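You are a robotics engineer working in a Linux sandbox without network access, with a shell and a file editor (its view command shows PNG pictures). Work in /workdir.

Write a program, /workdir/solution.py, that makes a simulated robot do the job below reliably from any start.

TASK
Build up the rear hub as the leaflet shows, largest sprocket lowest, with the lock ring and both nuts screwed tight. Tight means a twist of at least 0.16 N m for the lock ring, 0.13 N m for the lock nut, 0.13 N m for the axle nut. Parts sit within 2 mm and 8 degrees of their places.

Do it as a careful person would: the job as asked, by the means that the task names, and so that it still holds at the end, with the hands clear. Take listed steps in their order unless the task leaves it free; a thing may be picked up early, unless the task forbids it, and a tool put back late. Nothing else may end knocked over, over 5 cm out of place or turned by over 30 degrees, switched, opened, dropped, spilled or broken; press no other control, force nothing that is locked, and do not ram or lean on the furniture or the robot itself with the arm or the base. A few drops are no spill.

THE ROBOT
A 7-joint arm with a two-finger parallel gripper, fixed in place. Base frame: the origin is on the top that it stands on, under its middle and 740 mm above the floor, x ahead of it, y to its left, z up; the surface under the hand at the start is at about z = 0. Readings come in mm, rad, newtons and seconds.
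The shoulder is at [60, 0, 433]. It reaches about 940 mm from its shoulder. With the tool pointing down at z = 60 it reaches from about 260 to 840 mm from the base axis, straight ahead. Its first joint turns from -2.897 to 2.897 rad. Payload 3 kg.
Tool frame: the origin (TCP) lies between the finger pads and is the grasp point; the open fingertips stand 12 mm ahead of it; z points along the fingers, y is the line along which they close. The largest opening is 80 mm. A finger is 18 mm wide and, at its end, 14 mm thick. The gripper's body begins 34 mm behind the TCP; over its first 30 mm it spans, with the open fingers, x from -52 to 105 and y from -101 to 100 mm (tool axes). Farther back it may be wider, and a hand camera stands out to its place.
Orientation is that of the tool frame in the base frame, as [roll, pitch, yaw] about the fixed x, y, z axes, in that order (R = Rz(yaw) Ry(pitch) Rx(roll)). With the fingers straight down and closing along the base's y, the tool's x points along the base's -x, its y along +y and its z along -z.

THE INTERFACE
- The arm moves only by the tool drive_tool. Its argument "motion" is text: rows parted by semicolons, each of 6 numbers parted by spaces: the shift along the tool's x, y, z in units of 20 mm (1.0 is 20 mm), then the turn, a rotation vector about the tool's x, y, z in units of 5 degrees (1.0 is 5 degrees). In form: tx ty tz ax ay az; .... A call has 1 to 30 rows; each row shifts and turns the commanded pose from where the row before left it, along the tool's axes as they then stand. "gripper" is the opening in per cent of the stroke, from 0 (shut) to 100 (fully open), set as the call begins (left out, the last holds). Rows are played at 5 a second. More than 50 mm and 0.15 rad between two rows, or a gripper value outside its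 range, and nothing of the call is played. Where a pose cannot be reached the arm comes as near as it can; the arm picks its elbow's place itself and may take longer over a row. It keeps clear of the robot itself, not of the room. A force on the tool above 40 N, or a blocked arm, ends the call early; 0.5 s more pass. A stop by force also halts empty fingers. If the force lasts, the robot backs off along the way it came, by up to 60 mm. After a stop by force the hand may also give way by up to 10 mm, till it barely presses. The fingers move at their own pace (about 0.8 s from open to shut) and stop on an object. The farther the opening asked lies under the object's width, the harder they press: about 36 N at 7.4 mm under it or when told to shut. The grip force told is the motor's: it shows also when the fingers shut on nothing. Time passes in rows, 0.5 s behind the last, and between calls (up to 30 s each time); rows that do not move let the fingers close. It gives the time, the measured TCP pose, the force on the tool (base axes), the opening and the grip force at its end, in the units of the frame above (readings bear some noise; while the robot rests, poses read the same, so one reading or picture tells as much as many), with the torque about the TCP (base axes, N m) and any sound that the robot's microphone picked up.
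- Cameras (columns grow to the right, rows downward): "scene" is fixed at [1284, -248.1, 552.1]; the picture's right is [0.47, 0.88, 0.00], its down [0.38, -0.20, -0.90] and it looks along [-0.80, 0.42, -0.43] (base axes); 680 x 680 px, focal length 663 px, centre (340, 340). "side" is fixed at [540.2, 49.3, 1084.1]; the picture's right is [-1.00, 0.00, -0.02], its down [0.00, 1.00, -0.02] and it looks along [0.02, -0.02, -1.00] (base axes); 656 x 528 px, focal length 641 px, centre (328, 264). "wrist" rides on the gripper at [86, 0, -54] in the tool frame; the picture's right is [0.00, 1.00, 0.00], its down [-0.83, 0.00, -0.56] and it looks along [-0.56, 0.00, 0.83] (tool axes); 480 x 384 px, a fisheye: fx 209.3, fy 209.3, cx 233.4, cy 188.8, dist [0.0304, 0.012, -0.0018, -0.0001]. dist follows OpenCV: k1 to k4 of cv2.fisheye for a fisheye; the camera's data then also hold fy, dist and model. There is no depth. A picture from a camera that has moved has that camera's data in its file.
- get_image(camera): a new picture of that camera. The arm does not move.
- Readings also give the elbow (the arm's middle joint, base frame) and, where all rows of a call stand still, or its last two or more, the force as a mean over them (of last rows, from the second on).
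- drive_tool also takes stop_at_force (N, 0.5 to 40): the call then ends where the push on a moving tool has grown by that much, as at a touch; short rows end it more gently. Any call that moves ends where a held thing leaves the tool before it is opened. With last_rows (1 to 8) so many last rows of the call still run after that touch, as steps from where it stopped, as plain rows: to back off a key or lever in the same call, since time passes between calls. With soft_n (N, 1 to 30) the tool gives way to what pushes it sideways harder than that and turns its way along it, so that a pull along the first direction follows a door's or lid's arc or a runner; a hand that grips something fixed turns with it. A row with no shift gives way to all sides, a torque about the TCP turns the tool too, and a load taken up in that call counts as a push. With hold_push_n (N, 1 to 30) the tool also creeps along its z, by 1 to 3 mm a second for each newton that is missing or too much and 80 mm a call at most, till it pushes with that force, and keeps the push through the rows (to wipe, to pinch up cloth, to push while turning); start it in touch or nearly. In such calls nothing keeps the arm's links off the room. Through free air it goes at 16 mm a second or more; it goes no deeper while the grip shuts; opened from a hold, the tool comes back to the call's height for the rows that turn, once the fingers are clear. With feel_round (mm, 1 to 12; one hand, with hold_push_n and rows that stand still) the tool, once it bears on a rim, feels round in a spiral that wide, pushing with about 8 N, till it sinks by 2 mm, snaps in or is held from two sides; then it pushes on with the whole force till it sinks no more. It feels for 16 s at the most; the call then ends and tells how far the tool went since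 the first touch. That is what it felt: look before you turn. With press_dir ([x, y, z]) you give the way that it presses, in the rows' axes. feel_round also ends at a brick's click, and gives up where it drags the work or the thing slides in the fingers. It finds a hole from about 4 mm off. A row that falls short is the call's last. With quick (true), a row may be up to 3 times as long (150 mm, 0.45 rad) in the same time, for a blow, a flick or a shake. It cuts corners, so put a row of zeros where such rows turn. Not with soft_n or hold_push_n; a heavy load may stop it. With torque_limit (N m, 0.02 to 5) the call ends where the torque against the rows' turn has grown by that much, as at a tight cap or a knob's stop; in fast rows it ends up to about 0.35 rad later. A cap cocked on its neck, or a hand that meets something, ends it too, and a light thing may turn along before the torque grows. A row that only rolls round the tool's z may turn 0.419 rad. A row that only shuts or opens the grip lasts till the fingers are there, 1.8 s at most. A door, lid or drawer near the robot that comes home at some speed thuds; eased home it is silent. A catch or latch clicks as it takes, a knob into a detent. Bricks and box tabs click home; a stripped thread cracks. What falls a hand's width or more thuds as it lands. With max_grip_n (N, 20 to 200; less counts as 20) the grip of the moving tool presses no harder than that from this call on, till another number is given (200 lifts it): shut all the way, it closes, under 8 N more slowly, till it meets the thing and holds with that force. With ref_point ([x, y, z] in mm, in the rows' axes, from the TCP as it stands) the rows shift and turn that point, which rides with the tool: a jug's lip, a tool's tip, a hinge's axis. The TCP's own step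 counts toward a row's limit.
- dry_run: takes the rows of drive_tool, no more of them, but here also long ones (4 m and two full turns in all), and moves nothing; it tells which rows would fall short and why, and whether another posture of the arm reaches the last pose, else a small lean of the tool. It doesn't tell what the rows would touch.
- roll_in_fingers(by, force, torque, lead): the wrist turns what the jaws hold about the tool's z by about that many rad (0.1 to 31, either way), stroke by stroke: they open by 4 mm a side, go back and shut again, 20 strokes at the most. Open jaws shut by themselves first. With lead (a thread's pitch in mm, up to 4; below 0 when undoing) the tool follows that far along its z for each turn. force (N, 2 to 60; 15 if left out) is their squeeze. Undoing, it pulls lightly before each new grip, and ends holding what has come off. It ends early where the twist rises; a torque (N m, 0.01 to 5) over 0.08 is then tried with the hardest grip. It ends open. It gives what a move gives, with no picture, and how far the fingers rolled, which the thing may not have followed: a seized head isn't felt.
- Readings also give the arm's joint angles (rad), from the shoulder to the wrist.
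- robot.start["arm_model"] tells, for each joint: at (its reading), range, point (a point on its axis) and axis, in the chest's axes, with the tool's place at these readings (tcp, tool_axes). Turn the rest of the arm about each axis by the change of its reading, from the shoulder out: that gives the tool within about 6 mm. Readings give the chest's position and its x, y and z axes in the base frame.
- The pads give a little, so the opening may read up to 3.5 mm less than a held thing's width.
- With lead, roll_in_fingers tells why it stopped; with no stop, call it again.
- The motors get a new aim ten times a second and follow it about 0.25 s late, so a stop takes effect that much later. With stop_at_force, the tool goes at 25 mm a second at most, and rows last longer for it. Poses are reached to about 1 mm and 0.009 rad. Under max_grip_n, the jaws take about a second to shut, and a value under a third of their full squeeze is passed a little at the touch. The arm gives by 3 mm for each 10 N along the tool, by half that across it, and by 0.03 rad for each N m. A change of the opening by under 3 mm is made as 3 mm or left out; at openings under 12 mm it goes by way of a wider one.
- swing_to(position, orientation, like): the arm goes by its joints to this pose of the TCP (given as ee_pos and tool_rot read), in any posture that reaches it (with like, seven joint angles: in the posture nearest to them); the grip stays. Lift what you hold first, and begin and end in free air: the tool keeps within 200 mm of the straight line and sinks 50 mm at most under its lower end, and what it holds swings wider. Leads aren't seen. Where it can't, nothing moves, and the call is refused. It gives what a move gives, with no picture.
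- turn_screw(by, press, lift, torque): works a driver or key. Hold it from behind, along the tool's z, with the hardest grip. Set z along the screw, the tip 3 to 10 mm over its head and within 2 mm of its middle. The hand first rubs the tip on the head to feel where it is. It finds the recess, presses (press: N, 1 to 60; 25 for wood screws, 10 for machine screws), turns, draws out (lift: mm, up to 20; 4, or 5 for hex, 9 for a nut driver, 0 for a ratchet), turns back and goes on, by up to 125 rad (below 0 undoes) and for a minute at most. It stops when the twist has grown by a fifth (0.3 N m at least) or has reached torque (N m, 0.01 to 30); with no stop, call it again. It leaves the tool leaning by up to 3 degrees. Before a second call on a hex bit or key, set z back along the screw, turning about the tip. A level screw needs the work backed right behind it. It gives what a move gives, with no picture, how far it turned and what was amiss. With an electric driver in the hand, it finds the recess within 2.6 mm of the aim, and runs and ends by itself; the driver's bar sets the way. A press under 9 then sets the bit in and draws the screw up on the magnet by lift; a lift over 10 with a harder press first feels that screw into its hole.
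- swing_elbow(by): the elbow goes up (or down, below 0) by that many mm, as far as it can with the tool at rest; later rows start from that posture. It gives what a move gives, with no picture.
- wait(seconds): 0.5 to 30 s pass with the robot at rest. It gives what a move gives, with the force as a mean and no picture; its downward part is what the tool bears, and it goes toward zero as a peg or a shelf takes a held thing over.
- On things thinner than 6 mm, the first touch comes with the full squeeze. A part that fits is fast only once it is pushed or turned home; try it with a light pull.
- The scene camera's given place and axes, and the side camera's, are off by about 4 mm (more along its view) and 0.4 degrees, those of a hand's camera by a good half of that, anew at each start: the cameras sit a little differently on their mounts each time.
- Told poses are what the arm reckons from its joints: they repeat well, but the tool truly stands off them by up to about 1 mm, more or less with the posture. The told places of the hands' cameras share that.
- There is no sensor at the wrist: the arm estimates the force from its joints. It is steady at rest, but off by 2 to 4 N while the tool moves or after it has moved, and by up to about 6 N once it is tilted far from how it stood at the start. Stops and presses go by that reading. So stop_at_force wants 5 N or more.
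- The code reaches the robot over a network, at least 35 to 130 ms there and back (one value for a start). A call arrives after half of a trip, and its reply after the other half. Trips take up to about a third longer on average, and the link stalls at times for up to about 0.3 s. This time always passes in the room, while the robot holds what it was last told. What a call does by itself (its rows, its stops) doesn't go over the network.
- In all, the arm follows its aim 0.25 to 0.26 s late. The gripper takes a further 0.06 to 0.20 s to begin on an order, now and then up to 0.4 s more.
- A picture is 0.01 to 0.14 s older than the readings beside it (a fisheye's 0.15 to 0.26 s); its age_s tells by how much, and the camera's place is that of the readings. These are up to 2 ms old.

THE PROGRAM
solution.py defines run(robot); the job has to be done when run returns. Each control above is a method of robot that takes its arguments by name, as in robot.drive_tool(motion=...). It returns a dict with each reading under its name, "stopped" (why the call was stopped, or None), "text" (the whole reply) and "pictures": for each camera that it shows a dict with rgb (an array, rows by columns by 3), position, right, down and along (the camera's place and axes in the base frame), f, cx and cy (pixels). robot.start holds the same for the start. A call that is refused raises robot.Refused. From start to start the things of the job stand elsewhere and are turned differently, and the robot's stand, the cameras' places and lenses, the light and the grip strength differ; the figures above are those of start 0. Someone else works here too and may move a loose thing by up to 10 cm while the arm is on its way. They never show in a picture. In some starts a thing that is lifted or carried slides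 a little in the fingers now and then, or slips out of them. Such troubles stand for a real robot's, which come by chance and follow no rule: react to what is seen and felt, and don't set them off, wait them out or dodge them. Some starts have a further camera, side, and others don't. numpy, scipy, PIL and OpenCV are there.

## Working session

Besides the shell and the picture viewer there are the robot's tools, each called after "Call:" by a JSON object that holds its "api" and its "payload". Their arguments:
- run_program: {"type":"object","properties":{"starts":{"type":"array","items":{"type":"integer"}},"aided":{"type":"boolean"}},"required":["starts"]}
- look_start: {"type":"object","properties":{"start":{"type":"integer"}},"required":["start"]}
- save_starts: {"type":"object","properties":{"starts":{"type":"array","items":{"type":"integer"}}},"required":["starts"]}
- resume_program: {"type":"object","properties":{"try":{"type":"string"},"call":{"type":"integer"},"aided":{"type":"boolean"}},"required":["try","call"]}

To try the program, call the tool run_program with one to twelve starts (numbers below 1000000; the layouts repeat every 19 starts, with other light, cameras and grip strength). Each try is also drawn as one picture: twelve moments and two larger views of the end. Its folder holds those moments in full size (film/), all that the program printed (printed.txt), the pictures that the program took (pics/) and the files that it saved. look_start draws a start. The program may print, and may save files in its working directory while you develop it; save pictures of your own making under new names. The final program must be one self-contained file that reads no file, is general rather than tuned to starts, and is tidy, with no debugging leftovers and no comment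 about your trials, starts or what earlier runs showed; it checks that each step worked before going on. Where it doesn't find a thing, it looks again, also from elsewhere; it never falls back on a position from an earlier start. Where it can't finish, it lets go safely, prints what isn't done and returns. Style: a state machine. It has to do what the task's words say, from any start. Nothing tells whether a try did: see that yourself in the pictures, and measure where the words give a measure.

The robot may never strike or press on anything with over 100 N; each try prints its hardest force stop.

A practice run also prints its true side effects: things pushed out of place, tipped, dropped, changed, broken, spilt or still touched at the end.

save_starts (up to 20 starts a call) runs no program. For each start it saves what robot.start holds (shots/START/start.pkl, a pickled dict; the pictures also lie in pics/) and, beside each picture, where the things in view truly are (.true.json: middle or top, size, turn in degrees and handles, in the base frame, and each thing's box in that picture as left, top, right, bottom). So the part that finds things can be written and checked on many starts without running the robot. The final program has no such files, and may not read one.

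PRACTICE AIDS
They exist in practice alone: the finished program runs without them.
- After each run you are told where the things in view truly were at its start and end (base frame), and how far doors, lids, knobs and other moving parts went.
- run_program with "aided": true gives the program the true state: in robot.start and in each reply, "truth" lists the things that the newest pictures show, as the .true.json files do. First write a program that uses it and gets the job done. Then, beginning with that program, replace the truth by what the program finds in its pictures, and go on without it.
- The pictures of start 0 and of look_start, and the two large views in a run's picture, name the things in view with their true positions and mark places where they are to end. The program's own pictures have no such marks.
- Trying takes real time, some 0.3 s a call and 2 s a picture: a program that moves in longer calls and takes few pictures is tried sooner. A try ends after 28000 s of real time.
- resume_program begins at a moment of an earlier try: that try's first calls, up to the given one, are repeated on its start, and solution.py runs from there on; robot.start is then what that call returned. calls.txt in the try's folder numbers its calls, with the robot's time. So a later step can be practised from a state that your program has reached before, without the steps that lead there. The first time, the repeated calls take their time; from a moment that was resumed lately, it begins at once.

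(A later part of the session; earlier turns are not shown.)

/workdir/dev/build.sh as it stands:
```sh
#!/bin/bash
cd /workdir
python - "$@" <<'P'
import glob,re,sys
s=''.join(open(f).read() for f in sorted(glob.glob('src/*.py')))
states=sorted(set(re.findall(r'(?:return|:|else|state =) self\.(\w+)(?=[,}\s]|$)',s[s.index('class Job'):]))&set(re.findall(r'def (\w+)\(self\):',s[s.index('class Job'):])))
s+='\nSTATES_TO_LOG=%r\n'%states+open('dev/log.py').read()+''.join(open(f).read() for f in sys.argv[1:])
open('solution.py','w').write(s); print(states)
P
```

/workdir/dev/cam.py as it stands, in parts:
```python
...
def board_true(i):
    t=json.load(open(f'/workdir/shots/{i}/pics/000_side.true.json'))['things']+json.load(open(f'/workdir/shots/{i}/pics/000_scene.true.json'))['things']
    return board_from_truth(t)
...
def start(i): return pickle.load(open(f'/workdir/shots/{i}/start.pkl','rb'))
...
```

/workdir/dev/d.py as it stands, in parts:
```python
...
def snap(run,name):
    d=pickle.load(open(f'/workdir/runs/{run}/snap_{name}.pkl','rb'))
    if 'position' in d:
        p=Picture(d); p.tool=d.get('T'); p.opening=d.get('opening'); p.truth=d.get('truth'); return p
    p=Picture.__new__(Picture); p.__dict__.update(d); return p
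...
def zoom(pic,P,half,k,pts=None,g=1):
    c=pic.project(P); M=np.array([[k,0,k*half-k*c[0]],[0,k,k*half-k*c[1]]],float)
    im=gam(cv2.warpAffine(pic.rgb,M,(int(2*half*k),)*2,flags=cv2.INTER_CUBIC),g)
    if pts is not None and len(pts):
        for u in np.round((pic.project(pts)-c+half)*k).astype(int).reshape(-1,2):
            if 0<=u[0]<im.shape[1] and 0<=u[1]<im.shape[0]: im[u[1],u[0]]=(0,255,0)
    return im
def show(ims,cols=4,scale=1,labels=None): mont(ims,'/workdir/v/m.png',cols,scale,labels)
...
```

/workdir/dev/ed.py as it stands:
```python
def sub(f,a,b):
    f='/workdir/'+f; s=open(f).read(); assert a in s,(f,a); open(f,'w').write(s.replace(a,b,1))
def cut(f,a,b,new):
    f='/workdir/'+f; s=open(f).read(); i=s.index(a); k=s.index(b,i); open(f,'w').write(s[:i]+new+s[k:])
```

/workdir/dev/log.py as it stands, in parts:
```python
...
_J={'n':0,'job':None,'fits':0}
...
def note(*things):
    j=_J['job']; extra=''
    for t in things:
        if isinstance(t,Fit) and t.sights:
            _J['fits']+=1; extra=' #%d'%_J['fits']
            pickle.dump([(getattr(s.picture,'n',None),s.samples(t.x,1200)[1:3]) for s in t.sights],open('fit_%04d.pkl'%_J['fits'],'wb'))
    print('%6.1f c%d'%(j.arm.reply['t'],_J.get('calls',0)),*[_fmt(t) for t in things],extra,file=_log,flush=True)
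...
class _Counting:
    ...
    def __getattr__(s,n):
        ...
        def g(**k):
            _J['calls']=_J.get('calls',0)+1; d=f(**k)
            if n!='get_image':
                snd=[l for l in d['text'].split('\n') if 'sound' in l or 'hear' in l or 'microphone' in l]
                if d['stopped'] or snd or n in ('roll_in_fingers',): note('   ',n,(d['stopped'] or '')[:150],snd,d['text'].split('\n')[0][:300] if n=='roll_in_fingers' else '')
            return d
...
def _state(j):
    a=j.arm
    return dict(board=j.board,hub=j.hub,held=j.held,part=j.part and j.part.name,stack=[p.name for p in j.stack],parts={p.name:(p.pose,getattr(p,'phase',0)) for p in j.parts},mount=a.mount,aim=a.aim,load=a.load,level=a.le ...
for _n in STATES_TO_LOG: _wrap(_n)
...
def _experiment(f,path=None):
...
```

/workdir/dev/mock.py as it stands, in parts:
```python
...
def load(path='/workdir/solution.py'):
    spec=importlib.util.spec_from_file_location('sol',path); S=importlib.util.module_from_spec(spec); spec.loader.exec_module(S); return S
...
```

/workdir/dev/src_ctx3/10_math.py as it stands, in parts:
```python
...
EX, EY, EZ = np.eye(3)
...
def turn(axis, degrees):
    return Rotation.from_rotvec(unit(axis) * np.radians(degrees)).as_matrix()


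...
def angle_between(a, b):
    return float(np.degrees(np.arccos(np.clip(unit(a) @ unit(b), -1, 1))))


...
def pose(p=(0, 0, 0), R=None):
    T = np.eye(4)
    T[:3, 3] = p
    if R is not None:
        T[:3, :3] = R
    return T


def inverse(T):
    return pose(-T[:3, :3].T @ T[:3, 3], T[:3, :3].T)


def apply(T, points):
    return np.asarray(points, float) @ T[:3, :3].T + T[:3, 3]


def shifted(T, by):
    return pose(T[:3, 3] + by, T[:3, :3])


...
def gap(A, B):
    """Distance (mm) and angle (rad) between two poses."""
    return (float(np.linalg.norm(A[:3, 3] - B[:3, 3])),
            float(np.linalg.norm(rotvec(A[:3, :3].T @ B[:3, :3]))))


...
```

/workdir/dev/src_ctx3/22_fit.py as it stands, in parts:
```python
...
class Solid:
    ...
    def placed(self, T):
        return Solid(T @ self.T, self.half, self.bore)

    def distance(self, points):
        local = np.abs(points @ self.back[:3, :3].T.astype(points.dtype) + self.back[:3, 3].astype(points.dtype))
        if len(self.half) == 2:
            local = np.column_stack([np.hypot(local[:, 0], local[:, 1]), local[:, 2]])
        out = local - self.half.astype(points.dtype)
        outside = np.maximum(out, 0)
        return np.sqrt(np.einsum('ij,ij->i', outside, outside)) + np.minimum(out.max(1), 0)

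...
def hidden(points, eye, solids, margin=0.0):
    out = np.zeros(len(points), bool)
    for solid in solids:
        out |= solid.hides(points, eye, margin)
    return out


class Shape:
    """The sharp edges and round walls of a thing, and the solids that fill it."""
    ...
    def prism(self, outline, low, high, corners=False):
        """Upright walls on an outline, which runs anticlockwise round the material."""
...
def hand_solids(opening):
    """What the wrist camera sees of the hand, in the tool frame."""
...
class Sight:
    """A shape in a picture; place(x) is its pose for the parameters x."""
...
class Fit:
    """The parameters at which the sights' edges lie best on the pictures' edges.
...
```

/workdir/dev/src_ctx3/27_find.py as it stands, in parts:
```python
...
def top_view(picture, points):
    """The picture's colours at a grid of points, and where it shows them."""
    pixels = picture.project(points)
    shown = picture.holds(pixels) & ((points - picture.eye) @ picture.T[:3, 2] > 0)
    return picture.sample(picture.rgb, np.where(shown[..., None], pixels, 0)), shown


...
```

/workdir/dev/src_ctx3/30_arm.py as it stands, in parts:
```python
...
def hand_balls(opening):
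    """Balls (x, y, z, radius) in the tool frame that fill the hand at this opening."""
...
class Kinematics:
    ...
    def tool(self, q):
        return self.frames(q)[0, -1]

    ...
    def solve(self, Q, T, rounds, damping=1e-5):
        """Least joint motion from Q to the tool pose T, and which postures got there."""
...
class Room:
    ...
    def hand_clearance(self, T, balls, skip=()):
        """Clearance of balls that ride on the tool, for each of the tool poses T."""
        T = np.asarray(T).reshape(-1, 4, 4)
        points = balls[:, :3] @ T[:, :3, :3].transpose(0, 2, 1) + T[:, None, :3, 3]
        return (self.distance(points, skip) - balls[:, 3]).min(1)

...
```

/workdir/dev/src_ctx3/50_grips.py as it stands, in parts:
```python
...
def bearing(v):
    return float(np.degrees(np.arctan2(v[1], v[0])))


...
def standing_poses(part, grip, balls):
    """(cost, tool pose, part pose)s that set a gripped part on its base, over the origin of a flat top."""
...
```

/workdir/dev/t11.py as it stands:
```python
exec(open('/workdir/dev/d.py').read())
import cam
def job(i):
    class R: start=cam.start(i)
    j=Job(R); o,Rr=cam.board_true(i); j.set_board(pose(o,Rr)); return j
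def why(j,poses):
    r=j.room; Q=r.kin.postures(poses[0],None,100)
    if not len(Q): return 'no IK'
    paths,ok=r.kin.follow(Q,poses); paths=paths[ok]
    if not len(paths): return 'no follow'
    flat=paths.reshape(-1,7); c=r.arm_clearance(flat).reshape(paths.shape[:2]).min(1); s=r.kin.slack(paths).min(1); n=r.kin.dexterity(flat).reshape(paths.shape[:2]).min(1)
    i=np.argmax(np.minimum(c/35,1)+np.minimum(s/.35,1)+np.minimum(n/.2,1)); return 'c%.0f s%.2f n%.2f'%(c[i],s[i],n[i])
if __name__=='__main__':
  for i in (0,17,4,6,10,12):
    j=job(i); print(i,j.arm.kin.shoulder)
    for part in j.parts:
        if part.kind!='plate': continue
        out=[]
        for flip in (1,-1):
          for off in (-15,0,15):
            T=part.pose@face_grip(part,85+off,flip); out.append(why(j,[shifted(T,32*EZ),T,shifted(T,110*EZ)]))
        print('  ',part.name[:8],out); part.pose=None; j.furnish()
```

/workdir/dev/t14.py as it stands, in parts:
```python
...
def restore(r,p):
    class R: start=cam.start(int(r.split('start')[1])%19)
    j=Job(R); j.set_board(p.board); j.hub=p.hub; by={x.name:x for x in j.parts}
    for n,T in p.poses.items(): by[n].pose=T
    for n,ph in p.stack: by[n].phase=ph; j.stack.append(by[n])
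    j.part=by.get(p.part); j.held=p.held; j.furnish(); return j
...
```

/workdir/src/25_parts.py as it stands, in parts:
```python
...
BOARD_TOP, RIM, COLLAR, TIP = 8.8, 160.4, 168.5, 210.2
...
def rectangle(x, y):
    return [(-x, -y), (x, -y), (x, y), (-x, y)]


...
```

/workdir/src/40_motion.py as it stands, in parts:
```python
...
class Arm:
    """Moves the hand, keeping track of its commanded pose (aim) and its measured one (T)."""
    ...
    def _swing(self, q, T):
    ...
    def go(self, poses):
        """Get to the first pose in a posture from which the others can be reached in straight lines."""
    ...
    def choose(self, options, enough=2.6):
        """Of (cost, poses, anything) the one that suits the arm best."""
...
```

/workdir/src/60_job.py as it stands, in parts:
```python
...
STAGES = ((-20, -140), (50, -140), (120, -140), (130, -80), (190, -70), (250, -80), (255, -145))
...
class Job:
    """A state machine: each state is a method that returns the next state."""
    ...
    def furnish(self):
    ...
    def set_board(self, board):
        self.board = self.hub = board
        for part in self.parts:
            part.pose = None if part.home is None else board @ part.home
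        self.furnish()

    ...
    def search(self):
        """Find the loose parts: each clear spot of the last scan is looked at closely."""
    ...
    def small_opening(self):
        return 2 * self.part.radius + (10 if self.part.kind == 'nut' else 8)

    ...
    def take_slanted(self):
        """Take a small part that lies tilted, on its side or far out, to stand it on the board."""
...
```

```bash
cd /workdir; cat > dev/t31.py <<'E'
exec(open('/workdir/dev/t14.py').read().split("if __name__")[0])
import re
def at_state(r,call):
    s=pickle.load(open(f'/workdir/runs/{r}/state_{call:04d}.pkl','rb'))
    class R: start=cam.start(int(r.split('start')[1])%19)
    j=Job(R); by={p.name:p for p in j.parts}; a=j.arm
    j.set_board(s['board']); j.hub=s['hub']; j.held=s['held']; j.part=by.get(s['part']); j.stack=[by[n] for n in s['stack']]
    for n,(T,ph) in s['parts'].items(): by[n].pose=T; by[n].phase=ph
    a.mount=s['mount']; a.aim=a.T=s['aim']; a.load=s['load']; a.level=s['level']; a.q=s.get('q',a.q); j.furnish(); return j
def pics_before(r,call,k=2):
    out=[]
    for l in open(f'/workdir/runs/{r}/log.txt'):
        m=re.search(r' c(\d+) +pic (\d+) wrist',l)
        if m and int(m.group(1))<=call: out.append(int(m.group(2)))
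    return [snap(r,n) for n in out[-k:]]
if __name__=='__main__':
    ims=[]
    for r,c in (('018_start38',380),('018_start44',172),('018_start53',138),('018_start50',138)):
        j=at_state(r,c); P=j.part.pose
        if P is None: continue
        print(r,j.part.name,P[:3,3],apply(inverse(j.board),P[:3,3]),'axis',P[:3,2],'dist',np.linalg.norm(P[:3,3]-j.arm.kin.shoulder),j.arm.kin.shoulder)
        ims+=[zoom(p,P[:3,3],60,2.5,None,.6) for p in pics_before(r,c)]
    show(ims,4)
E
python dev/t31.py; grep -h "flat x\|other x" runs/018_start44/log.txt | awk '$2=="c172"' | sed 's/  */ /g;s/err\[[^]]*\] //' | cut -c1-160; sed -n 156,170p runs/018_start50/calls.txt
```

```text
018_start38 lock nut [574.87  45.27  20.92] [ 54.48 -28.4   20.95] axis [-0.92  0.    0.4 ] dist 661.0325878937958 [ 59.9   0.1 432.9]
018_start44 axle sleeve [ 168.27 -230.34    7.6 ] [311.15 106.51   7.58] axis [-1.    0.04  0.02] dist 495.7517798180132 [ 60.1   0.1 433. ]
018_start53 dust seal [862.65 189.75   1.35] [343.04 115.4    1.37] axis [-0. -0.  1.] dist 930.8337631507145 [ 60.    0.1 432.9]
018_start50 axle sleeve [190.68 113.51   4.72] [ 339.9  -137.18    4.66] axis [-0. -0.  1.] dist 462.07725667238947 [ 60.   -0.2 433.1]
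 444.3 c172 lock ring flat x[ 4.4 0.67 -0.03 0. -0. -0. ] score 0.11 sup 47 [307.6 105.31 16.97] #61
 444.3 c172 other x[-0.06 0.05 0.01 -0.03 -0.17 0. ] score 0.21 sup 78 [312.11 104.84 20.66] tilt 52.93 #62
 444.3 c172 dust seal flat x[-3.65 -0.99 0.2 -0. 0. -0. ] score 0.15 sup 49 [315.64 107. 11.1 ] #63
 444.3 c172 other x[ 0.01 0.07 -0.02 -0.47 0.48 -0. ] score 0.27 sup 59 [310.55 108.2 19.45] tilt 88.77 #64
 444.3 c172 axle sleeve flat x[ 1.03 0.1 0.19 0. 0. -0. ] score 0.28 sup 51 [310.12 106.4 5.39] #65
 444.3 c172 other x[ 0.01 0.01 0.01 0.09 -0.03 -0. ] score 0.57 sup 89 [311.15 106.51 7.58] tilt 91.18 #66
 444.3 c172 axle nut flat x[ 1.71 -2.47 1.2 -0. 0. 13.72] score 0.22 sup 42 [309.1 106.78 4.9 ] #67
 444.3 c172 other x[ 0. 0.03 -0.02 -0.22 -0.19 -0.19] score 0.41 sup 60 [309.55 110.58 8. ] tilt 95.33 #68
156 414.7 s drive_tool
157 416.0 s drive_tool
158 418.1 s swing_to
159 419.3 s drive_tool
160 420.8 s drive_tool
161 422.9 s swing_to
162 424.1 s drive_tool
163 425.2 s drive_tool
164 427.1 s drive_tool
165 428.7 s drive_tool
166 429.9 s drive_tool
167 430.9 s drive_tool
168 431.9 s drive_tool
169 432.9 s drive_tool
170 434.6 s drive_tool
```

View /workdir/v/m.png

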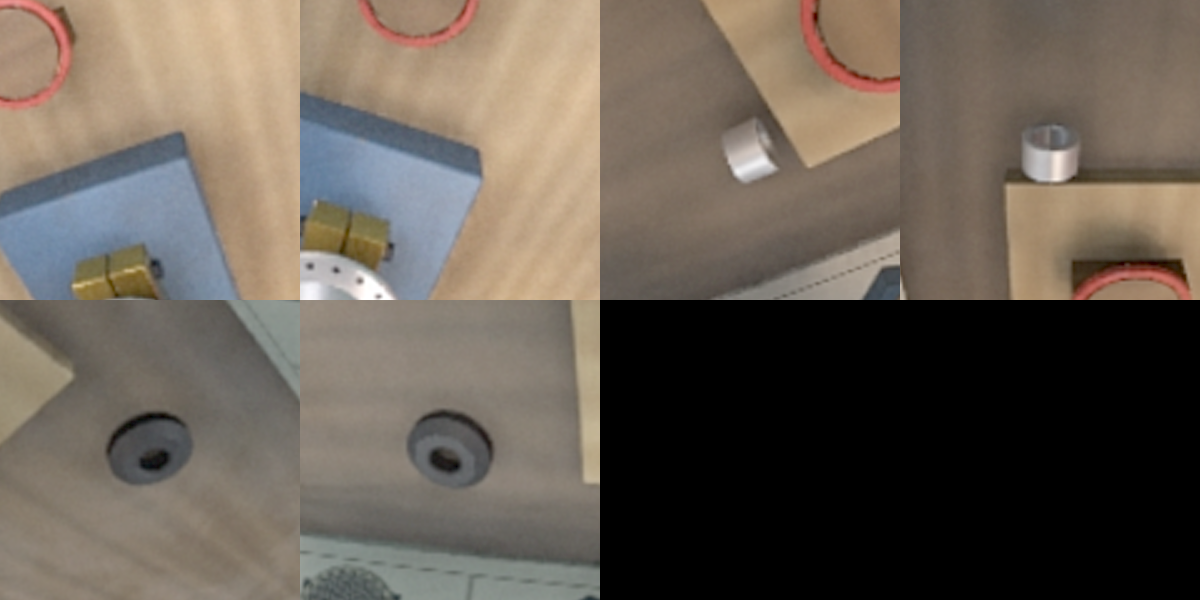

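```bash
cd /workdir; grep "spots\|FOUND\|shade\|== scan" runs/018_start38/log.txt | sed 's/ real.*//' | cut -c1-260; grep "axle nut flat\|other x" runs/018_start38/log.txt | awk '/axle nut flat/{f=1; print; next} f{print; f=0}' | sed 's/  */ /g;s/err\[[^]]*\] //; s/x\[[^]]*\]//' | paste - - | cut -c1-170 | head -30
```

```text
  18.9 c14 == scan lock ring
  52.7 c38 spots [(0.88, 'grey', 97, -175), (0.8, 'gold', -75, -191), (0.76, 'black', 158, -182), (0.75, 'grey', 158, -184), (0.73, 'grey', 205, -189), (0.63, 'grey', -134, -173), (0.34, 'grey', -45, -183), (0.3, 'grey', 446, 134), (0.29, 'gold', 280, 124), (0
  61.5 c42 shade 0.80 
  61.5 c42 FOUND axle nut 0.77 
  84.6 c46 FOUND lock ring 0.68 
 107.9 c51 FOUND dust seal 0.65 
 129.2 c55 FOUND axle sleeve 0.66 
 511.2 c219 == scan lock nut
 551.2 c241 spots [(0.87, 'grey', 97, -175), (0.61, 'grey', -134, -173), (0.46, 'black', 249, -14), (0.33, 'grey', 457, -181), (0.33, 'black', -113, -87), (0.3, 'grey', -99, -4), (0.3, 'grey', -231, -226), (0.3, 'grey', -351, 84), (0.28, 'grey', -358, -59), (0
 603.2 c260 == scan lock nut
 641.0 c282 spots [(0.91, 'grey', 97, -174), (0.47, 'grey', -133, -174), (0.38, 'black', -153, 78), (0.36, 'black', 250, -12), (0.31, 'grey', -336, -8), (0.3, 'grey', 89, 109), (0.3, 'grey', -109, -230), (0.29, 'black', -138, -177), (0.28, 'gold', 281, 101), (
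 717.6 c313 == scan lock nut
 758.6 c336 spots [(0.89, 'grey', 97, -175), (0.59, 'grey', -134, -174), (0.3, 'gold', -161, 133), (0.29, 'gold', 279, 102), (0.27, 'black', -139, -175), (0.26, 'grey', -139, -157), (0.25, 'grey', -7, 132), (0.24, 'grey', 96, -186), (0.23, 'grey', 291, 90), (0
 862.8 c380 shade 0.46 
 862.8 c380 FOUND lock nut 0.68 
 880.5 c388 FOUND axle sleeve 0.59 
 902.5 c397 shade 1.34 
 902.5 c397 FOUND axle nut 0.49 
 926.2 c405 == scan lock nut
 962.3 c425 spots [(0.9, 'grey', 97, -176), (0.6, 'grey', -134, -172), (0.52, 'grey', 240, -230), (0.47, 'grey', -242, 82), (0.31, 'grey', -269, 187), (0.31, 'grey', -247, -10), (0.3, 'grey', 143, 2), (0.3, 'grey', -249, -20), (0.28, 'gold', -234, 96), (0.26, 
 970.5 c431 shade 0.78 
 970.5 c431 FOUND axle nut 0.72 
1140.3 c490 == scan lock nut
1177.0 c511 spots [(0.89, 'grey', 97, -175), (0.59, 'grey', -134, -173), (0.28, 'grey', -342, 140), (0.27, 'gold', 279, 102), (0.26, 'grey', 89, 109), (0.26, 'grey', -319, -225), (0.25, 'black', 248, -14), (0.24, 'grey', -131, -18), (0.23, 'gold', -254, 62), (
 61.5 c42 axle nut flat  score 0.77 sup 134 [ 98. -174.95 12.07] #9	 61.5 c42 other  score 0.77 sup 135 [ 98.02 -174.93 12.06] tilt 0.76 #10
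 84.6 c46 axle nut flat  score 0.17 sup 36 [ -80.74 -192.73 4.24] #17	 84.6 c46 other  score 0.40 sup 85 [ -74.75 -191.49 14.34] tilt 49.26 #18
 107.9 c51 axle nut flat  score 0.17 sup 34 [ 155.79 -179.29 11.7 ] #25	 107.9 c51 other  score 0.32 sup 65 [ 156.73 -181.45 16.74] tilt 48.96 #26
 129.2 c55 axle nut flat  score 0.22 sup 41 [ 207.52 -188.8 3.32] #33	 129.2 c55 other  score 0.41 sup 89 [ 201.21 -188.29 10.39] tilt 40.53 #34
 473.3 c207 axle nut flat  score 0.11 sup 22 [ -48.42 -179.15 11.56] #65	 473.3 c207 other  score 0.17 sup 39 [ -44.66 -181.62 20.81] tilt 56.34 #66
 495.0 c214 axle nut flat  score 0.09 sup 13 [444.66 135.04 3.6 ] #73	 495.0 c214 other  score 0.11 sup 16 [444.66 135.3 8.44] tilt 18.89 #74
 511.2 c219 axle nut flat  score 0.10 sup 19 [282.13 118.9 12.41] #81	 511.2 c219 other  score 0.25 sup 34 [279.23 125.56 6.9 ] tilt 52.70 #82
 559.4 c245 axle nut flat  score 0.09 sup 13 [ 457.99 -181.8 3.74] #89	 559.4 c245 other  score 0.11 sup 14 [ 455.49 -175.55 8.15] tilt 90.58 #90
 575.2 c249 axle nut flat  score 0.13 sup 29 [-230.84 -222.04 3.85] #97	 575.2 c249 other  score 0.24 sup 41 [-231.25 -226.5 8.22] tilt 91.82 #98
 603.2 c260 axle nut flat  score 0.08 sup 13 [-350.66 86.43 3.74] #105	 603.2 c260 other  score 0.14 sup 18 [-353.43 85.32 10.78] tilt 85.15 #106
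 661.1 c293 axle nut flat  score 0.12 sup 16 [ 91.93 105.09 12.67] #113	 661.1 c293 other  score 0.21 sup 35 [ 89.57 107.39 19.05] tilt 57.58 #114
 681.5 c301 axle nut flat  score 0.13 sup 32 [-107.51 -236.74 4.25] #121	 681.5 c301 other  score 0.22 sup 48 [-111.48 -232.27 8.49] tilt 53.71 #122
 700.0 c307 axle nut flat  score 0.13 sup 18 [285.05 108.17 12.55] #129	 700.0 c307 other  score 0.29 sup 53 [281.39 106.87 19.2 ] tilt 54.43 #130
 717.6 c313 axle nut flat  score 0.11 sup 18 [ -47.64 -164.95 13.24] #137	 717.6 c313 other  score 0.26 sup 57 [ -44.52 -168.63 17.51] tilt 57.68 #138
 765.2 c340 axle nut flat  score 0.13 sup 17 [283.01 105.02 12.72] #145	 765.2 c340 other  score 0.24 sup 41 [280.1 105.57 21.22] tilt 55.32 #146
 781.7 c346 axle nut flat  score 0.08 sup 12 [ -8.99 124.81 12.13] #153	 781.7 c346 other  score 0.14 sup 16 [-10.34 126.87 7. ] tilt 94.80 #154
 798.6 c353 axle nut flat  score 0.15 sup 21 [288.52 91.66 12.73] #161	 798.6 c353 other  score 0.35 sup 60 [292.8 89.57 17.62] tilt 78.36 #162
 825.5 c366 axle nut flat  score 0.09 sup 13 [-279.98 36.25 12.41] #169	 825.5 c366 other  score 0.14 sup 22 [-279.5 35.26 17.09] tilt 58.54 #170
 848.2 c375 axle nut flat  score 0.13 sup 14 [266.5 106.16 12.39] #177	 848.2 c375 other  score 0.32 sup 49 [266.41 115.83 16.94] tilt 93.76 #178
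 862.8 c380 axle nut flat  score 0.49 sup 7 [ 48.55 -29.12 12.63] #185	 862.8 c380 other  score 0.68 sup 47 [ 54.48 -28.4 20.95] tilt 66.60 #186
 880.5 c388 axle nut flat  score 0.28 sup 19 [181.67 104.92 11.99] #193	 880.5 c388 other  score 0.54 sup 42 [179.77 112.66 10.42] tilt 52.18 #194
 902.5 c397 axle nut flat  score 0.18 sup 28 [-282.05 -171.18 12.61] #201	 902.5 c397 other  score 0.49 sup 96 [-277.8 -164.22 24.38] tilt 46.69 #202
 926.2 c405 axle nut flat  score 0.17 sup 21 [288.73 80.26 12.09] #209	 926.2 c405 other  score 0.37 sup 62 [287.71 79.26 17.38] tilt 57.01 #210
 970.5 c431 axle nut flat  score 0.72 sup 130 [ 98.05 -174.95 11.89] #217	 970.5 c431 other  score 0.71 sup 129 [ 98.06 -174.9 11.88] tilt 0.81 #218
 990.3 c435 axle nut flat  score 0.12 sup 30 [ 236.03 -236.16 4.39] #225	 990.3 c435 other  score 0.24 sup 50 [ 239.56 -233.25 10.95] tilt 53.30 #226
1014.6 c443 axle nut flat  score 0.09 sup 19 [-265.36 188.91 3.72] #233	1014.6 c443 other  score 0.10 sup 16 [-267.24 188.94 9.41] tilt 50.25 #234
1039.6 c451 axle nut flat  score 0.10 sup 16 [142.4 -0.57 13.06] #241	1039.6 c451 other  score 0.16 sup 34 [144.68 -0.41 19.36] tilt 49.02 #242
1063.9 c460 axle nut flat  score 0.13 sup 17 [-238.69 104.79 12.56] #249	1063.9 c460 other  score 0.16 sup 27 [-242.1 101.55 23.06] tilt 90.66 #250
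1090.4 c470 axle nut flat  score 0.15 sup 20 [115.43 -29.9 12.39] #257	1090.4 c470 other  score 0.21 sup 31 [115.55 -25.06 14.74] tilt 57.77 #258
1112.2 c478 axle nut flat  score 0.14 sup 18 [ 90.3 105.2 13.04] #265	1112.2 c478 other  score 0.29 sup 54 [ 89.88 107.08 20.79] tilt 59.81 #266
```

```bash
cd /workdir; cat > dev/t32.py <<'E'
exec(open('/workdir/dev/t31.py').read().split("if __name__=='__main__':\n    ims")[0])
exec(open('/workdir/dev/t11.py').read().split("def why")[1].split("if __name__")[0].join(['def why','']))
for r,c in (('018_start44',172),('018_start53',138)):
    j=at_state(r,c); part=j.part
    def plan(grips):
        print(r,'grips',len(grips))
        balls=hand_balls(j.small_opening())
        for cost,grip in sorted(grips,key=lambda o:o[0])[::max(1,len(grips)//14)]:
            T=part.pose@grip; hover=T@pose((0,0,-40))
            clear=j.room.hand_clearance([T@pose((0,0,-b)) for b in (4,12,22,40)],balls,(part.name,)).min()
            rc=[j.room.hand_clearance([hover@pose(R=turn(EZ,roll*s)) for s in (1,.7,.35)],balls).min() for roll in (100,-100,50,-50)]
            print(' cost %.2f z %s x %s clear %.1f'%(cost,T[:3,2],T[:3,0],clear),np.array(rc).astype(int),why(j,[hover,T,shifted(T,60*EZ)]))
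    j.plan_small=plan
    try: j.take_slanted()
    except Trouble: pass
E
python dev/t32.py
```

```text
018_start44 grips 0
018_start53 grips 0
```

```bash
cd /workdir; cat > dev/t33.py <<'E'
exec(open('/workdir/dev/t14.py').read().split("if __name__")[0])
import json
L={}
for d in sorted(glob.glob('/workdir/runs/01[5-9]_*')):
    n=int(d.split('start')[1])%19
    for f in sorted(glob.glob(d+'/state_*.pkl')):
        s=pickle.load(open(f,'rb'))
        if s['board'] is None: continue
        for name in ('lock ring','dust seal','axle sleeve','lock nut','axle nut'):
            T=s['parts'][name][0]
            if T is not None and name not in s['stack'] and T[2,3]<40: L.setdefault(n,{}).setdefault(name,inverse(s['board'])@T)
pickle.dump(L,open('/workdir/v/loose.pkl','wb'))
for n in range(19):
    o,R=cam.board_true(n); st=cam.start(n)
    print(n,'hub',o[:2].astype(int),'yaw %d'%round(bearing(R[:,0])),'|',' '.join('%s(%d,%d,t%d)'%(k.split()[0][0]+k.split()[1][:2],T[0,3],T[1,3],angle_between(T[:3,2],EZ)) for k,T in L.get(n,{}).items()))
E
python dev/t33.py
```

```text
0 hub [520  75] yaw 0 | anu(98,-174,t0) lri(-74,-190,t25) dse(158,-183,t32) asl(202,-187,t38) lnu(54,-28,t66)
1 hub [520  75] yaw 0 | asl(255,-74,t0) dse(167,-60,t0) lnu(38,-151,t0) anu(255,109,t0) lri(121,-144,t0)
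2 hub [520  75] yaw 0 | anu(185,-30,t0) lri(26,-175,t0) dse(231,-189,t22) asl(228,20,t0) lnu(-47,-170,t0)
3 hub [520  75] yaw 0 | anu(333,76,t0) asl(7,-162,t0) lri(91,-190,t24) dse(154,-193,t0) lnu(159,-23,t0)
4 hub [ 321 -427] yaw 135 | 
5 hub [ 286 -462] yaw 135 | asl(-9,-190,t0) lri(176,-190,t24) anu(90,-122,t0) dse(185,-74,t0) lnu(87,-189,t0)
6 hub [ 480 -125] yaw -180 | anu(229,-194,t0) dse(77,-166,t0) lri(-19,-147,t0) asl(311,106,t88)
7 hub [ 321 -427] yaw 135 | asl(-62,-154,t0) lri(35,-133,t0) anu(129,-187,t39) dse(330,26,t0) lnu(130,-187,t37)
8 hub [ 357 -392] yaw 135 | 
9 hub [520  75] yaw 0 | anu(223,-118,t0) lnu(-67,-141,t0) lri(102,-53,t0) asl(278,-177,t0) dse(30,-185,t27)
10 hub [463 286] yaw -135 | anu(333,73,t0) asl(122,-154,t0) lnu(86,-74,t0) dse(167,-60,t0) lri(-5,-144,t0)
11 hub [463 286] yaw -135 | 
12 hub [530 -25] yaw -180 | asl(339,-137,t0) dse(89,-94,t0) anu(33,-191,t0) lri(-46,-145,t0) lnu(-160,-179,t0)
13 hub [ 286 -462] yaw 135 | anu(113,-137,t0) lri(185,-45,t0) dse(24,-175,t0) asl(70,-194,t87) lnu(336,77,t0)
14 hub [520  75] yaw 0 | 
15 hub [520  75] yaw 0 | anu(208,32,t0) lri(-34,-171,t0) dse(342,115,t0) asl(-279,-157,t46)
16 hub [ 286 -463] yaw 135 | lri(147,-69,t0) asl(330,9,t0) dse(2,-184,t29) anu(289,30,t0) lnu(239,-177,t0)
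17 hub [125 520] yaw 90 | 
18 hub [520  75] yaw 0 | anu(225,-21,t0) lri(114,-165,t0) dse(5,-165,t0) asl(288,40,t0) lnu(246,-193,t0)
```

```bash
cd /workdir; cat > dev/t34.py <<'E'
exec(open('/workdir/dev/t31.py').read().split("if __name__=='__main__':\n    ims")[0])
r='018_start50'
for p in pics_before(r,150,3)+pics_before(r,999,2): print(p.n,p.q,p.tool[:3,3],p.tool[:3,2])
j=at_state(r,155); print(j.arm.kin.low,j.arm.kin.high)
import json
print(open(f'/workdir/runs/{r}/printed.txt').read()[-300:])
print(os.listdir(f'/workdir/runs/{r}/film'))
ims=[cv2.cvtColor(cv2.imread(f),cv2.COLOR_BGR2RGB) for f in sorted(glob.glob(f'/workdir/runs/{r}/film/*'))[9:12]]
show(ims,3,.6)
E
python dev/t34.py
```

```text
32 [ 0.82  0.22 -0.84  2.49  0.32  0.53  0.24] [530.2 -24.9 230.3] [ 0. -0. -1.]
33 [ 0.43  0.78 -0.26  2.57 -2.1  -0.39  1.05] [211.4 110.3  52.3] [-0.4   0.07 -0.91]
34 [ 0.24  0.79 -0.03  2.48 -2.55 -0.31 -0.21] [211.9 109.9  51.9] [-0.4   0.07 -0.92]
34 [ 0.24  0.79 -0.03  2.48 -2.55 -0.31 -0.21] [211.9 109.9  51.9] [-0.4   0.07 -0.92]
35 [ 0.07 -0.18  0.48  1.71 -2.83 -0.57  0.48] [483.9 350.3 668.7] [ 0.66  0.55 -0.51]
[-2.86 -1.73 -2.86  0.1  -2.86 -0.58 -3.65] [2.86 1.73 2.86 3.04 2.86 3.12 2.08]
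Not done (the arm finds no way to its goal): axle sleeve, lock nut
stack 2 real 1065

['10_456s.png', '06_188s.png', '08_351s.png', '05_131s.png', '04_81s.png', '07_284s.png', '00_0s.png', '11_479s.png', '09_389s.png', '01_18s.png', '02_35s.png', '03_47s.png']
```

View /workdir/v/m.png

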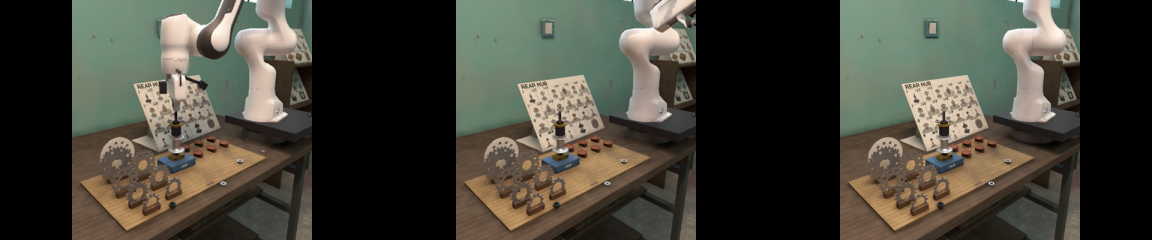

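```bash
cd /workdir; cat > /tmp/e.py <<'E'
exec(open('/workdir/dev/ed.py').read())
sub('dev/log.py',"""_J['calls']=_J.get('calls',0)+1; d=f(**k)""","""try: d=f(**k)
            except s._r.Refused as e:
                note('REFUSED',n,str(e)[:400],'q',_J['job'].arm.q,'like',np.array(k.get('like',0))); raise
            _J['calls']=_J.get('calls',0)+1""")
sub('dev/log.py',"mount=a.mount,","mount=a.mount,q=a.q,")
E
python /tmp/e.py; cat > dev/x5.py <<'E'
def _x(j):
    a=j.arm; q=np.array([0.24,0.79,-0.03,2.48,-2.55,-0.31,-0.21]); T=a.kin.tool(q)
    T2=shifted(T,60*EZ); q2=a.kin.solve(q[None],T2,10)[0][0]
    a._swing(q2,T2); note('there',a.q,q2)
    try: j.stand_up_plan()
    except Trouble as e: note('T',e,a.q)
def _sp(self):
    arm, part = self.arm, self.part
    _, tool = standing_poses(part, inverse(self.held), arm.balls()[:-len(arm.load)])
    options = []
    for (x, y), yaw in itertools.product(STAGES, range(0, 360, 30)):
        T = self.board @ pose((x, y, BOARD_TOP), turn(EZ, yaw)) @ tool
        room = self.room.distance(apply(self.board, (x, y, 16)), ('table', 'board'))
        if room > 35 and self.room.hand_clearance(shifted(T, 5 * EZ), hand_balls(self.small_opening()))[0] > 5:
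            options.append((0.1 * gap(T, arm.T)[1] + max(0, 60 - room) / 30, [shifted(T, 40 * EZ), T]))
    above, T = arm.choose(options)[1]
    arm.go([above, T]); note('arrived',arm.q)
Job.stand_up_plan=_sp
_sw=Arm._swing
def _swl(self,q,T):
    note('swing',self.q,'->',q); _sw(self,q,T)
Arm._swing=_swl
def _restore(j,path):
    s=pickle.load(open(path,'rb')); by={p.name:p for p in j.parts}; a=j.arm
    j.set_board(s['board']); j.held=s['held']; j.part=by.get(s['part']); a.load=s['load']; j.furnish()
run=_experiment(_x,'/workdir/runs/018_start50/state_0155.pkl')
E
dev/build.sh dev/x5.py > /dev/null
```

```text
(no output)
```

Call:
{"api": "run_program", "payload": {"starts": [50], "aided": true}}

```text
start 50: the program ran to its end; ended at 14 s after 7 calls; force stops 0; side effects: none; picture: runs/019_start50/film.png
truly, at the start (base frame, mm): spoke guard middle [705.0, -120.0, 71.0], turned -180.0 degrees; twenty-eight tooth sprocket middle [735.0, -70.0, 67.0], turned -180.0 degrees; sprocket spacer middle [420.0, -103.0, 27.0], turned -180.0 degrees; twenty-four tooth sprocket middle [670.0, -23.0, 59.0], turned -180.0 degrees; sprocket spacer middle [345.0, -103.0, 27.0], turned -180.0 degrees; twenty-one tooth sprocket middle [755.0, 17.0, 53.0], turned -180.0 degrees; sprocket spacer middle [270.0, -103.0, 27.0], turned -180.0 degrees; eighteen tooth sprocket middle [660.0, 53.0, 47.0], turned -180.0 degrees; sprocket spacer middle [420.0, -28.0, 27.0], turned -180.0 degrees; sixteen tooth sprocket middle [755.0, 85.0, 43.0], turned 180.0 degrees; sprocket spacer middle [345.0, -28.0, 27.0], turned -180.0 degrees; fourteen tooth sprocket middle [660.0, 120.0, 39.0], turned -180.0 degrees; sprocket spacer middle [270.0, -28.0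, 27.0], turned -180.0 degrees; twelve tooth sprocket middle [745.0, 135.0, 35.0], turned -180.0 degrees; dust seal middle [441.0, 70.0, 13.0], turned 169.0 degrees; axle sleeve middle [191.0, 113.0, 6.0], turned 63.0 degrees
truly, at the end (base frame, mm): spoke guard middle [705.0, -120.0, 71.0], turned -180.0 degrees; twenty-eight tooth sprocket middle [735.0, -70.0, 67.0], turned -180.0 degrees; sprocket spacer middle [420.0, -103.0, 27.0], turned -180.0 degrees; twenty-four tooth sprocket middle [670.0, -23.0, 59.0], turned -180.0 degrees; sprocket spacer middle [345.0, -103.0, 27.0], turned -180.0 degrees; twenty-one tooth sprocket middle [755.0, 17.0, 53.0], turned -180.0 degrees; sprocket spacer middle [270.0, -103.0, 27.0], turned -180.0 degrees; eighteen tooth sprocket middle [660.0, 53.0, 47.0], turned -180.0 degrees; sprocket spacer middle [420.0, -28.0, 27.0], turned -180.0 degrees; sixteen tooth sprocket middle [755.0, 85.0, 43.0], turned 180.0 degrees; sprocket spacer middle [345.0, -28.0, 27.0], turned -180.0 degrees; fourteen tooth sprocket middle [660.0, 120.0, 39.0], turned -180.0 degrees; sprocket spacer middle [270.0, -28.0, 27.0], turned -180.0 degrees; twelve tooth sprocket middle [745.0, 135.0, 35.0], turned -180.0 degrees; dust seal middle [441.0, 70.0, 13.0], turned 169.0 degrees; axle sleeve middle [191.0, 113.0, 6.0], turned 63.0 degrees
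```

```bash
cd /workdir; cut -c1-520 runs/019_start50/log.txt | sed 's/  */ /g' | head -20
```

```text
 0.0 c0 swing [ 0.07 -0.41 0.04 2.59 0.02 0.96 0.1 ] -> [ 0.34 0.59 -0.11 2.58 -2.59 -0.42 -0.14] 
 6.0 c3 there [ 0.36 0.59 -0.13 2.58 -2.56 -0.43 -0.17] [ 0.34 0.59 -0.11 2.58 -2.59 -0.42 -0.14] 
 6.0 c3 swing [ 0.36 0.59 -0.13 2.58 -2.56 -0.43 -0.17] -> [ 0.16 0.63 0.08 2.23 0.19 0.68 -2.9 ] 
 13.8 c7 arrived [ 0.15 0.64 0.07 2.23 0.18 0.66 -2.92] 
```

```bash
cd /workdir; cat > dev/t35.py <<'E'
exec(open('/workdir/dev/t14.py').read().split("if __name__")[0])
ims=[]
for r in ('018_start53','018_start44','018_start48','018_start43','018_start50'):
    ps=[snap(r,n) for n in range(6,13)]; B=ps[0].board
    def rectify(p,y0,t,x0=60,x1=440,h0=-10,h1=130):
        u,v=np.meshgrid(np.arange(x0,x1,1.),np.arange(h1,h0,-1.))
        P=apply(B,np.stack([u,y0+v*np.sin(np.radians(t)),v*np.cos(np.radians(t))],-1))
        rgb,sh=top_view(p,P); sh&=~hidden(P.reshape(-1,3),p.eye,[s.placed(p.tool) for s in hand_solids(p.opening)],3).reshape(sh.shape)
        g=rgb.mean(2).astype(np.float32); return cv2.GaussianBlur(g,(0,0),1.5)-cv2.GaussianBlur(g,(0,0),6),sh,rgb
    def ncc(x):
        R=[rectify(p,*x,h0=15) for p in ps]; s=0
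        for a,b in itertools.combinations(R,2):
            m=a[1]&b[1]
            if m.sum()>3000: s+=np.corrcoef(a[0][m],b[0][m])[0,1]*m.sum()/1e4
        return -s
    g=min(((y,t) for y in range(156,184,4) for t in (22,26,30)),key=ncc)
    x=optimize.minimize(ncc,g,method='Nelder-Mead',options=dict(xatol=.2,maxfev=50)); print(r,x.x,x.fun)
    R=[rectify(p,*x.x,x0=-20,x1=500,h0=-20) for p in ps]; b=max(R,key=lambda a:a[1].sum()); ims.append(b[2])
show(ims,2)
E
python dev/t35.py
```

```text
018_start53 [160.36  31.84] -1.615947327383998
018_start44 [161.85  30.28] -1.1475771371090013
018_start48 [137.64  30.54] -1.3178329420305972
018_start43 [156.  22.] 0.0
018_start50 [138.7   86.59] -3.0191571397534345
```

View /workdir/v/m.png

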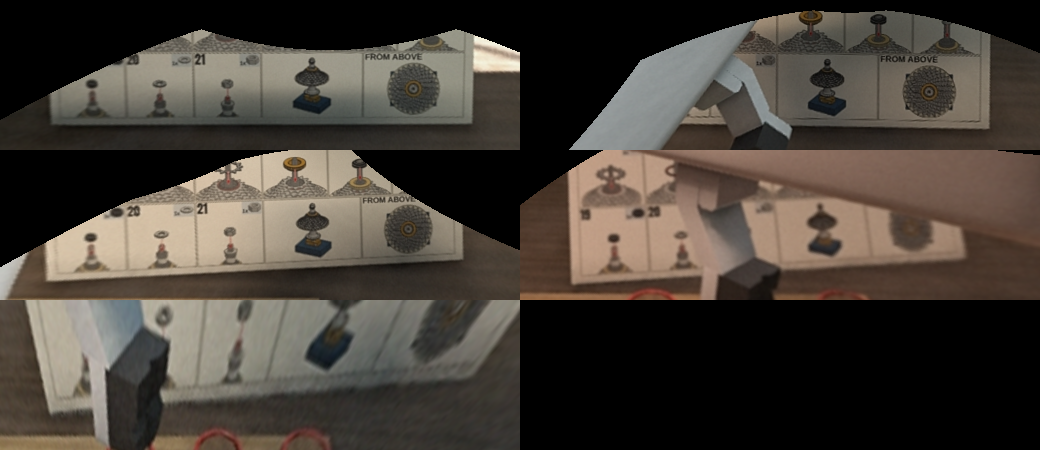

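```bash
cd /workdir; cat dev/cam.py | head -30; cat > dev/t36.py <<'E'
exec(open('/workdir/dev/t14.py').read().split("if __name__")[0])
sheet=Shape().prism(rectangle(211,149),-.1,.1)
L0=pose((241,161,0))@pose(R=turn(EX,60))@pose((0,154,0))
ims=[]
for r in sorted(glob.glob('/workdir/runs/018_*')):
    r=os.path.basename(r); ps=[snap(r,n) for n in range(1,13)]; B=ps[-1].board; j=restore(r,ps[-1])
    ps=[p for p in ps[5:]]+[snap(r,n) for n in range(2,6)]
    s=pickle.load(open(sorted(glob.glob(f'/workdir/runs/{r}/state_*.pkl'))[-1],'rb'))
    for p in ps: p.T=p.tool@s['mount']
    best=None
    for y in (-20,0):
      for a in (-4,0,4):
        place=lambda x:B@pose((241+x[0],161+x[1],0),turn(EZ,x[2]))@pose((0,0,x[4]),turn(EX,60+x[3]))@pose((0,154,0))@np.diag([1+x[5],1+x[6],1,1])
        f=Fit([Sight(p,sheet,place,j.room.things['hub']) for p in ps],(8,8,2,2,2,.01,.02),x=(0,y,a,0,0,0,0),search=3000,most=300)
        if best is None or f.support>best.support: best=f
    print(r,int(r[9:])%19,best.x,'%.2f %.0f'%(best.score,best.support))
E
python dev/t36.py
```

```text
import numpy as np, cv2, pickle
def proj(pic,P):
    P=np.asarray(P,float); Rc=np.column_stack([pic['right'],pic['down'],pic['along']])
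    X=(P-pic['position'])@Rc
    if 'dist' in pic and pic.get('model')=='fisheye':
        r=np.hypot(X[...,0],X[...,1])+1e-9; th=np.arctan2(r,X[...,2]); k=pic['dist']; t2=th*th
        td=th*(1+t2*(k[0]+t2*(k[1]+t2*(k[2]+t2*k[3]))))
        return np.stack([pic['cx']+pic['f']*td*X[...,0]/r,pic['cy']+pic['fy']*td*X[...,1]/r],-1)
    return np.stack([pic['cx']+pic['f']*X[...,0]/X[...,2],pic['cy']+pic['f']*X[...,1]/X[...,2]],-1)
def plane(pic,o,ex,ey,w,h,res):
    """picture of the plane through o; ex to the right, ey up; w x h mm, res px/mm"""
    u=(np.arange(int(w*res))+.5)/res-w/2; v=h/2-(np.arange(int(h*res))+.5)/res
    P=np.array(o,float)+u[None,:,None]*np.array(ex,float)+v[:,None,None]*np.array(ey,float)
    uv=proj(pic,P).astype(np.float32)
    return cv2.remap(pic['rgb'],uv[...,0],uv[...,1],cv2.INTER_CUBIC)
def grid(im,w,h,res,st=10,o=(0,0)):
    im=im.copy()
    for y in np.arange(np.ceil((o[1]-h/2)/st)*st,o[1]+h/2,st):
        r=int((h/2-(y-o[1]))*res); im[r:r+1,::4]=(0,255,255); cv2.putText(im,'%g'%y,(0,r),0,.4,(255,255,0))
    for x in np.arange(np.ceil((o[0]-w/2)/st)*st,o[0]+w/2,st):
        c=int((x-o[0]+w/2)*res); im[::4,c:c+1]=(0,255,255); cv2.putText(im,'%g'%x,(c,10),0,.4,(255,255,0))
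    return im
def gam(x,g=.6): return (255*(x/255.)**g).astype(np.uint8)
def L(run,n): return pickle.load(open(f'/workdir/runs/{run}/snap_{n}.pkl','rb'))
import json,os
def board_true(i):
    t=json.load(open(f'/workdir/shots/{i}/pics/000_side.true.json'))['things']+json.load(open(f'/workdir/shots/{i}/pics/000_scene.true.json'))['things']
    return board_from_truth(t)
REF={'spoke guard':(-175,95),'twenty-eight tooth sprocket':(-205,45),'twenty-four tooth sprocket':(-140,-2),'twenty-one tooth sprocket':(-225,-42),'eighteen tooth sprocket':(-130,-78),'sixteen tooth sprocket':(-225,-110),'fourteen tooth sprocket':(-130,-145),'twelve tooth sprocket':(-215,-160)}
def board_from_truth(t):
018_start38 0 [ 2.38  8.6   2.85 -0.82 -0.3  -0.   -0.  ] 0.80 499
018_start40 2 [  2.86 -47.03   0.04  -6.39   3.19  -0.    -0.02] 0.47 644
018_start41 3 [11.22  3.99  2.43  0.42 -0.39 -0.    0.  ] 0.75 1206
018_start43 5 [-2.09  0.73  6.75 -0.52  0.53 -0.02 -0.01] 0.73 907
018_start44 6 [-4.5  -0.94 -0.78 -0.7   0.   -0.01 -0.01] 0.87 1131
018_start45 7 [ 5.07  7.13  0.1  -0.27 -0.34 -0.    0.  ] 0.83 1178
018_start47 9 [ 0.85  4.68  0.35 -0.88 -0.12 -0.   -0.  ] 0.83 522
018_start48 10 [  0.98 -19.58   2.68  -1.03   1.26  -0.01  -0.01] 0.79 1080
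018_start50 12 [-0.7   6.4   5.33  0.52 -0.51 -0.01 -0.01] 0.82 1128
018_start53 15 [ 0.62  0.14  0.19 -0.72  0.11  0.   -0.  ] 0.79 896
018_start54 16 [10.95 15.55  3.18 -0.51 -0.17 -0.01 -0.  ] 0.88 869
018_start56 18 [ 4.72 -4.06  2.55 -0.25 -0.26 -0.    0.01] 0.83 485
```

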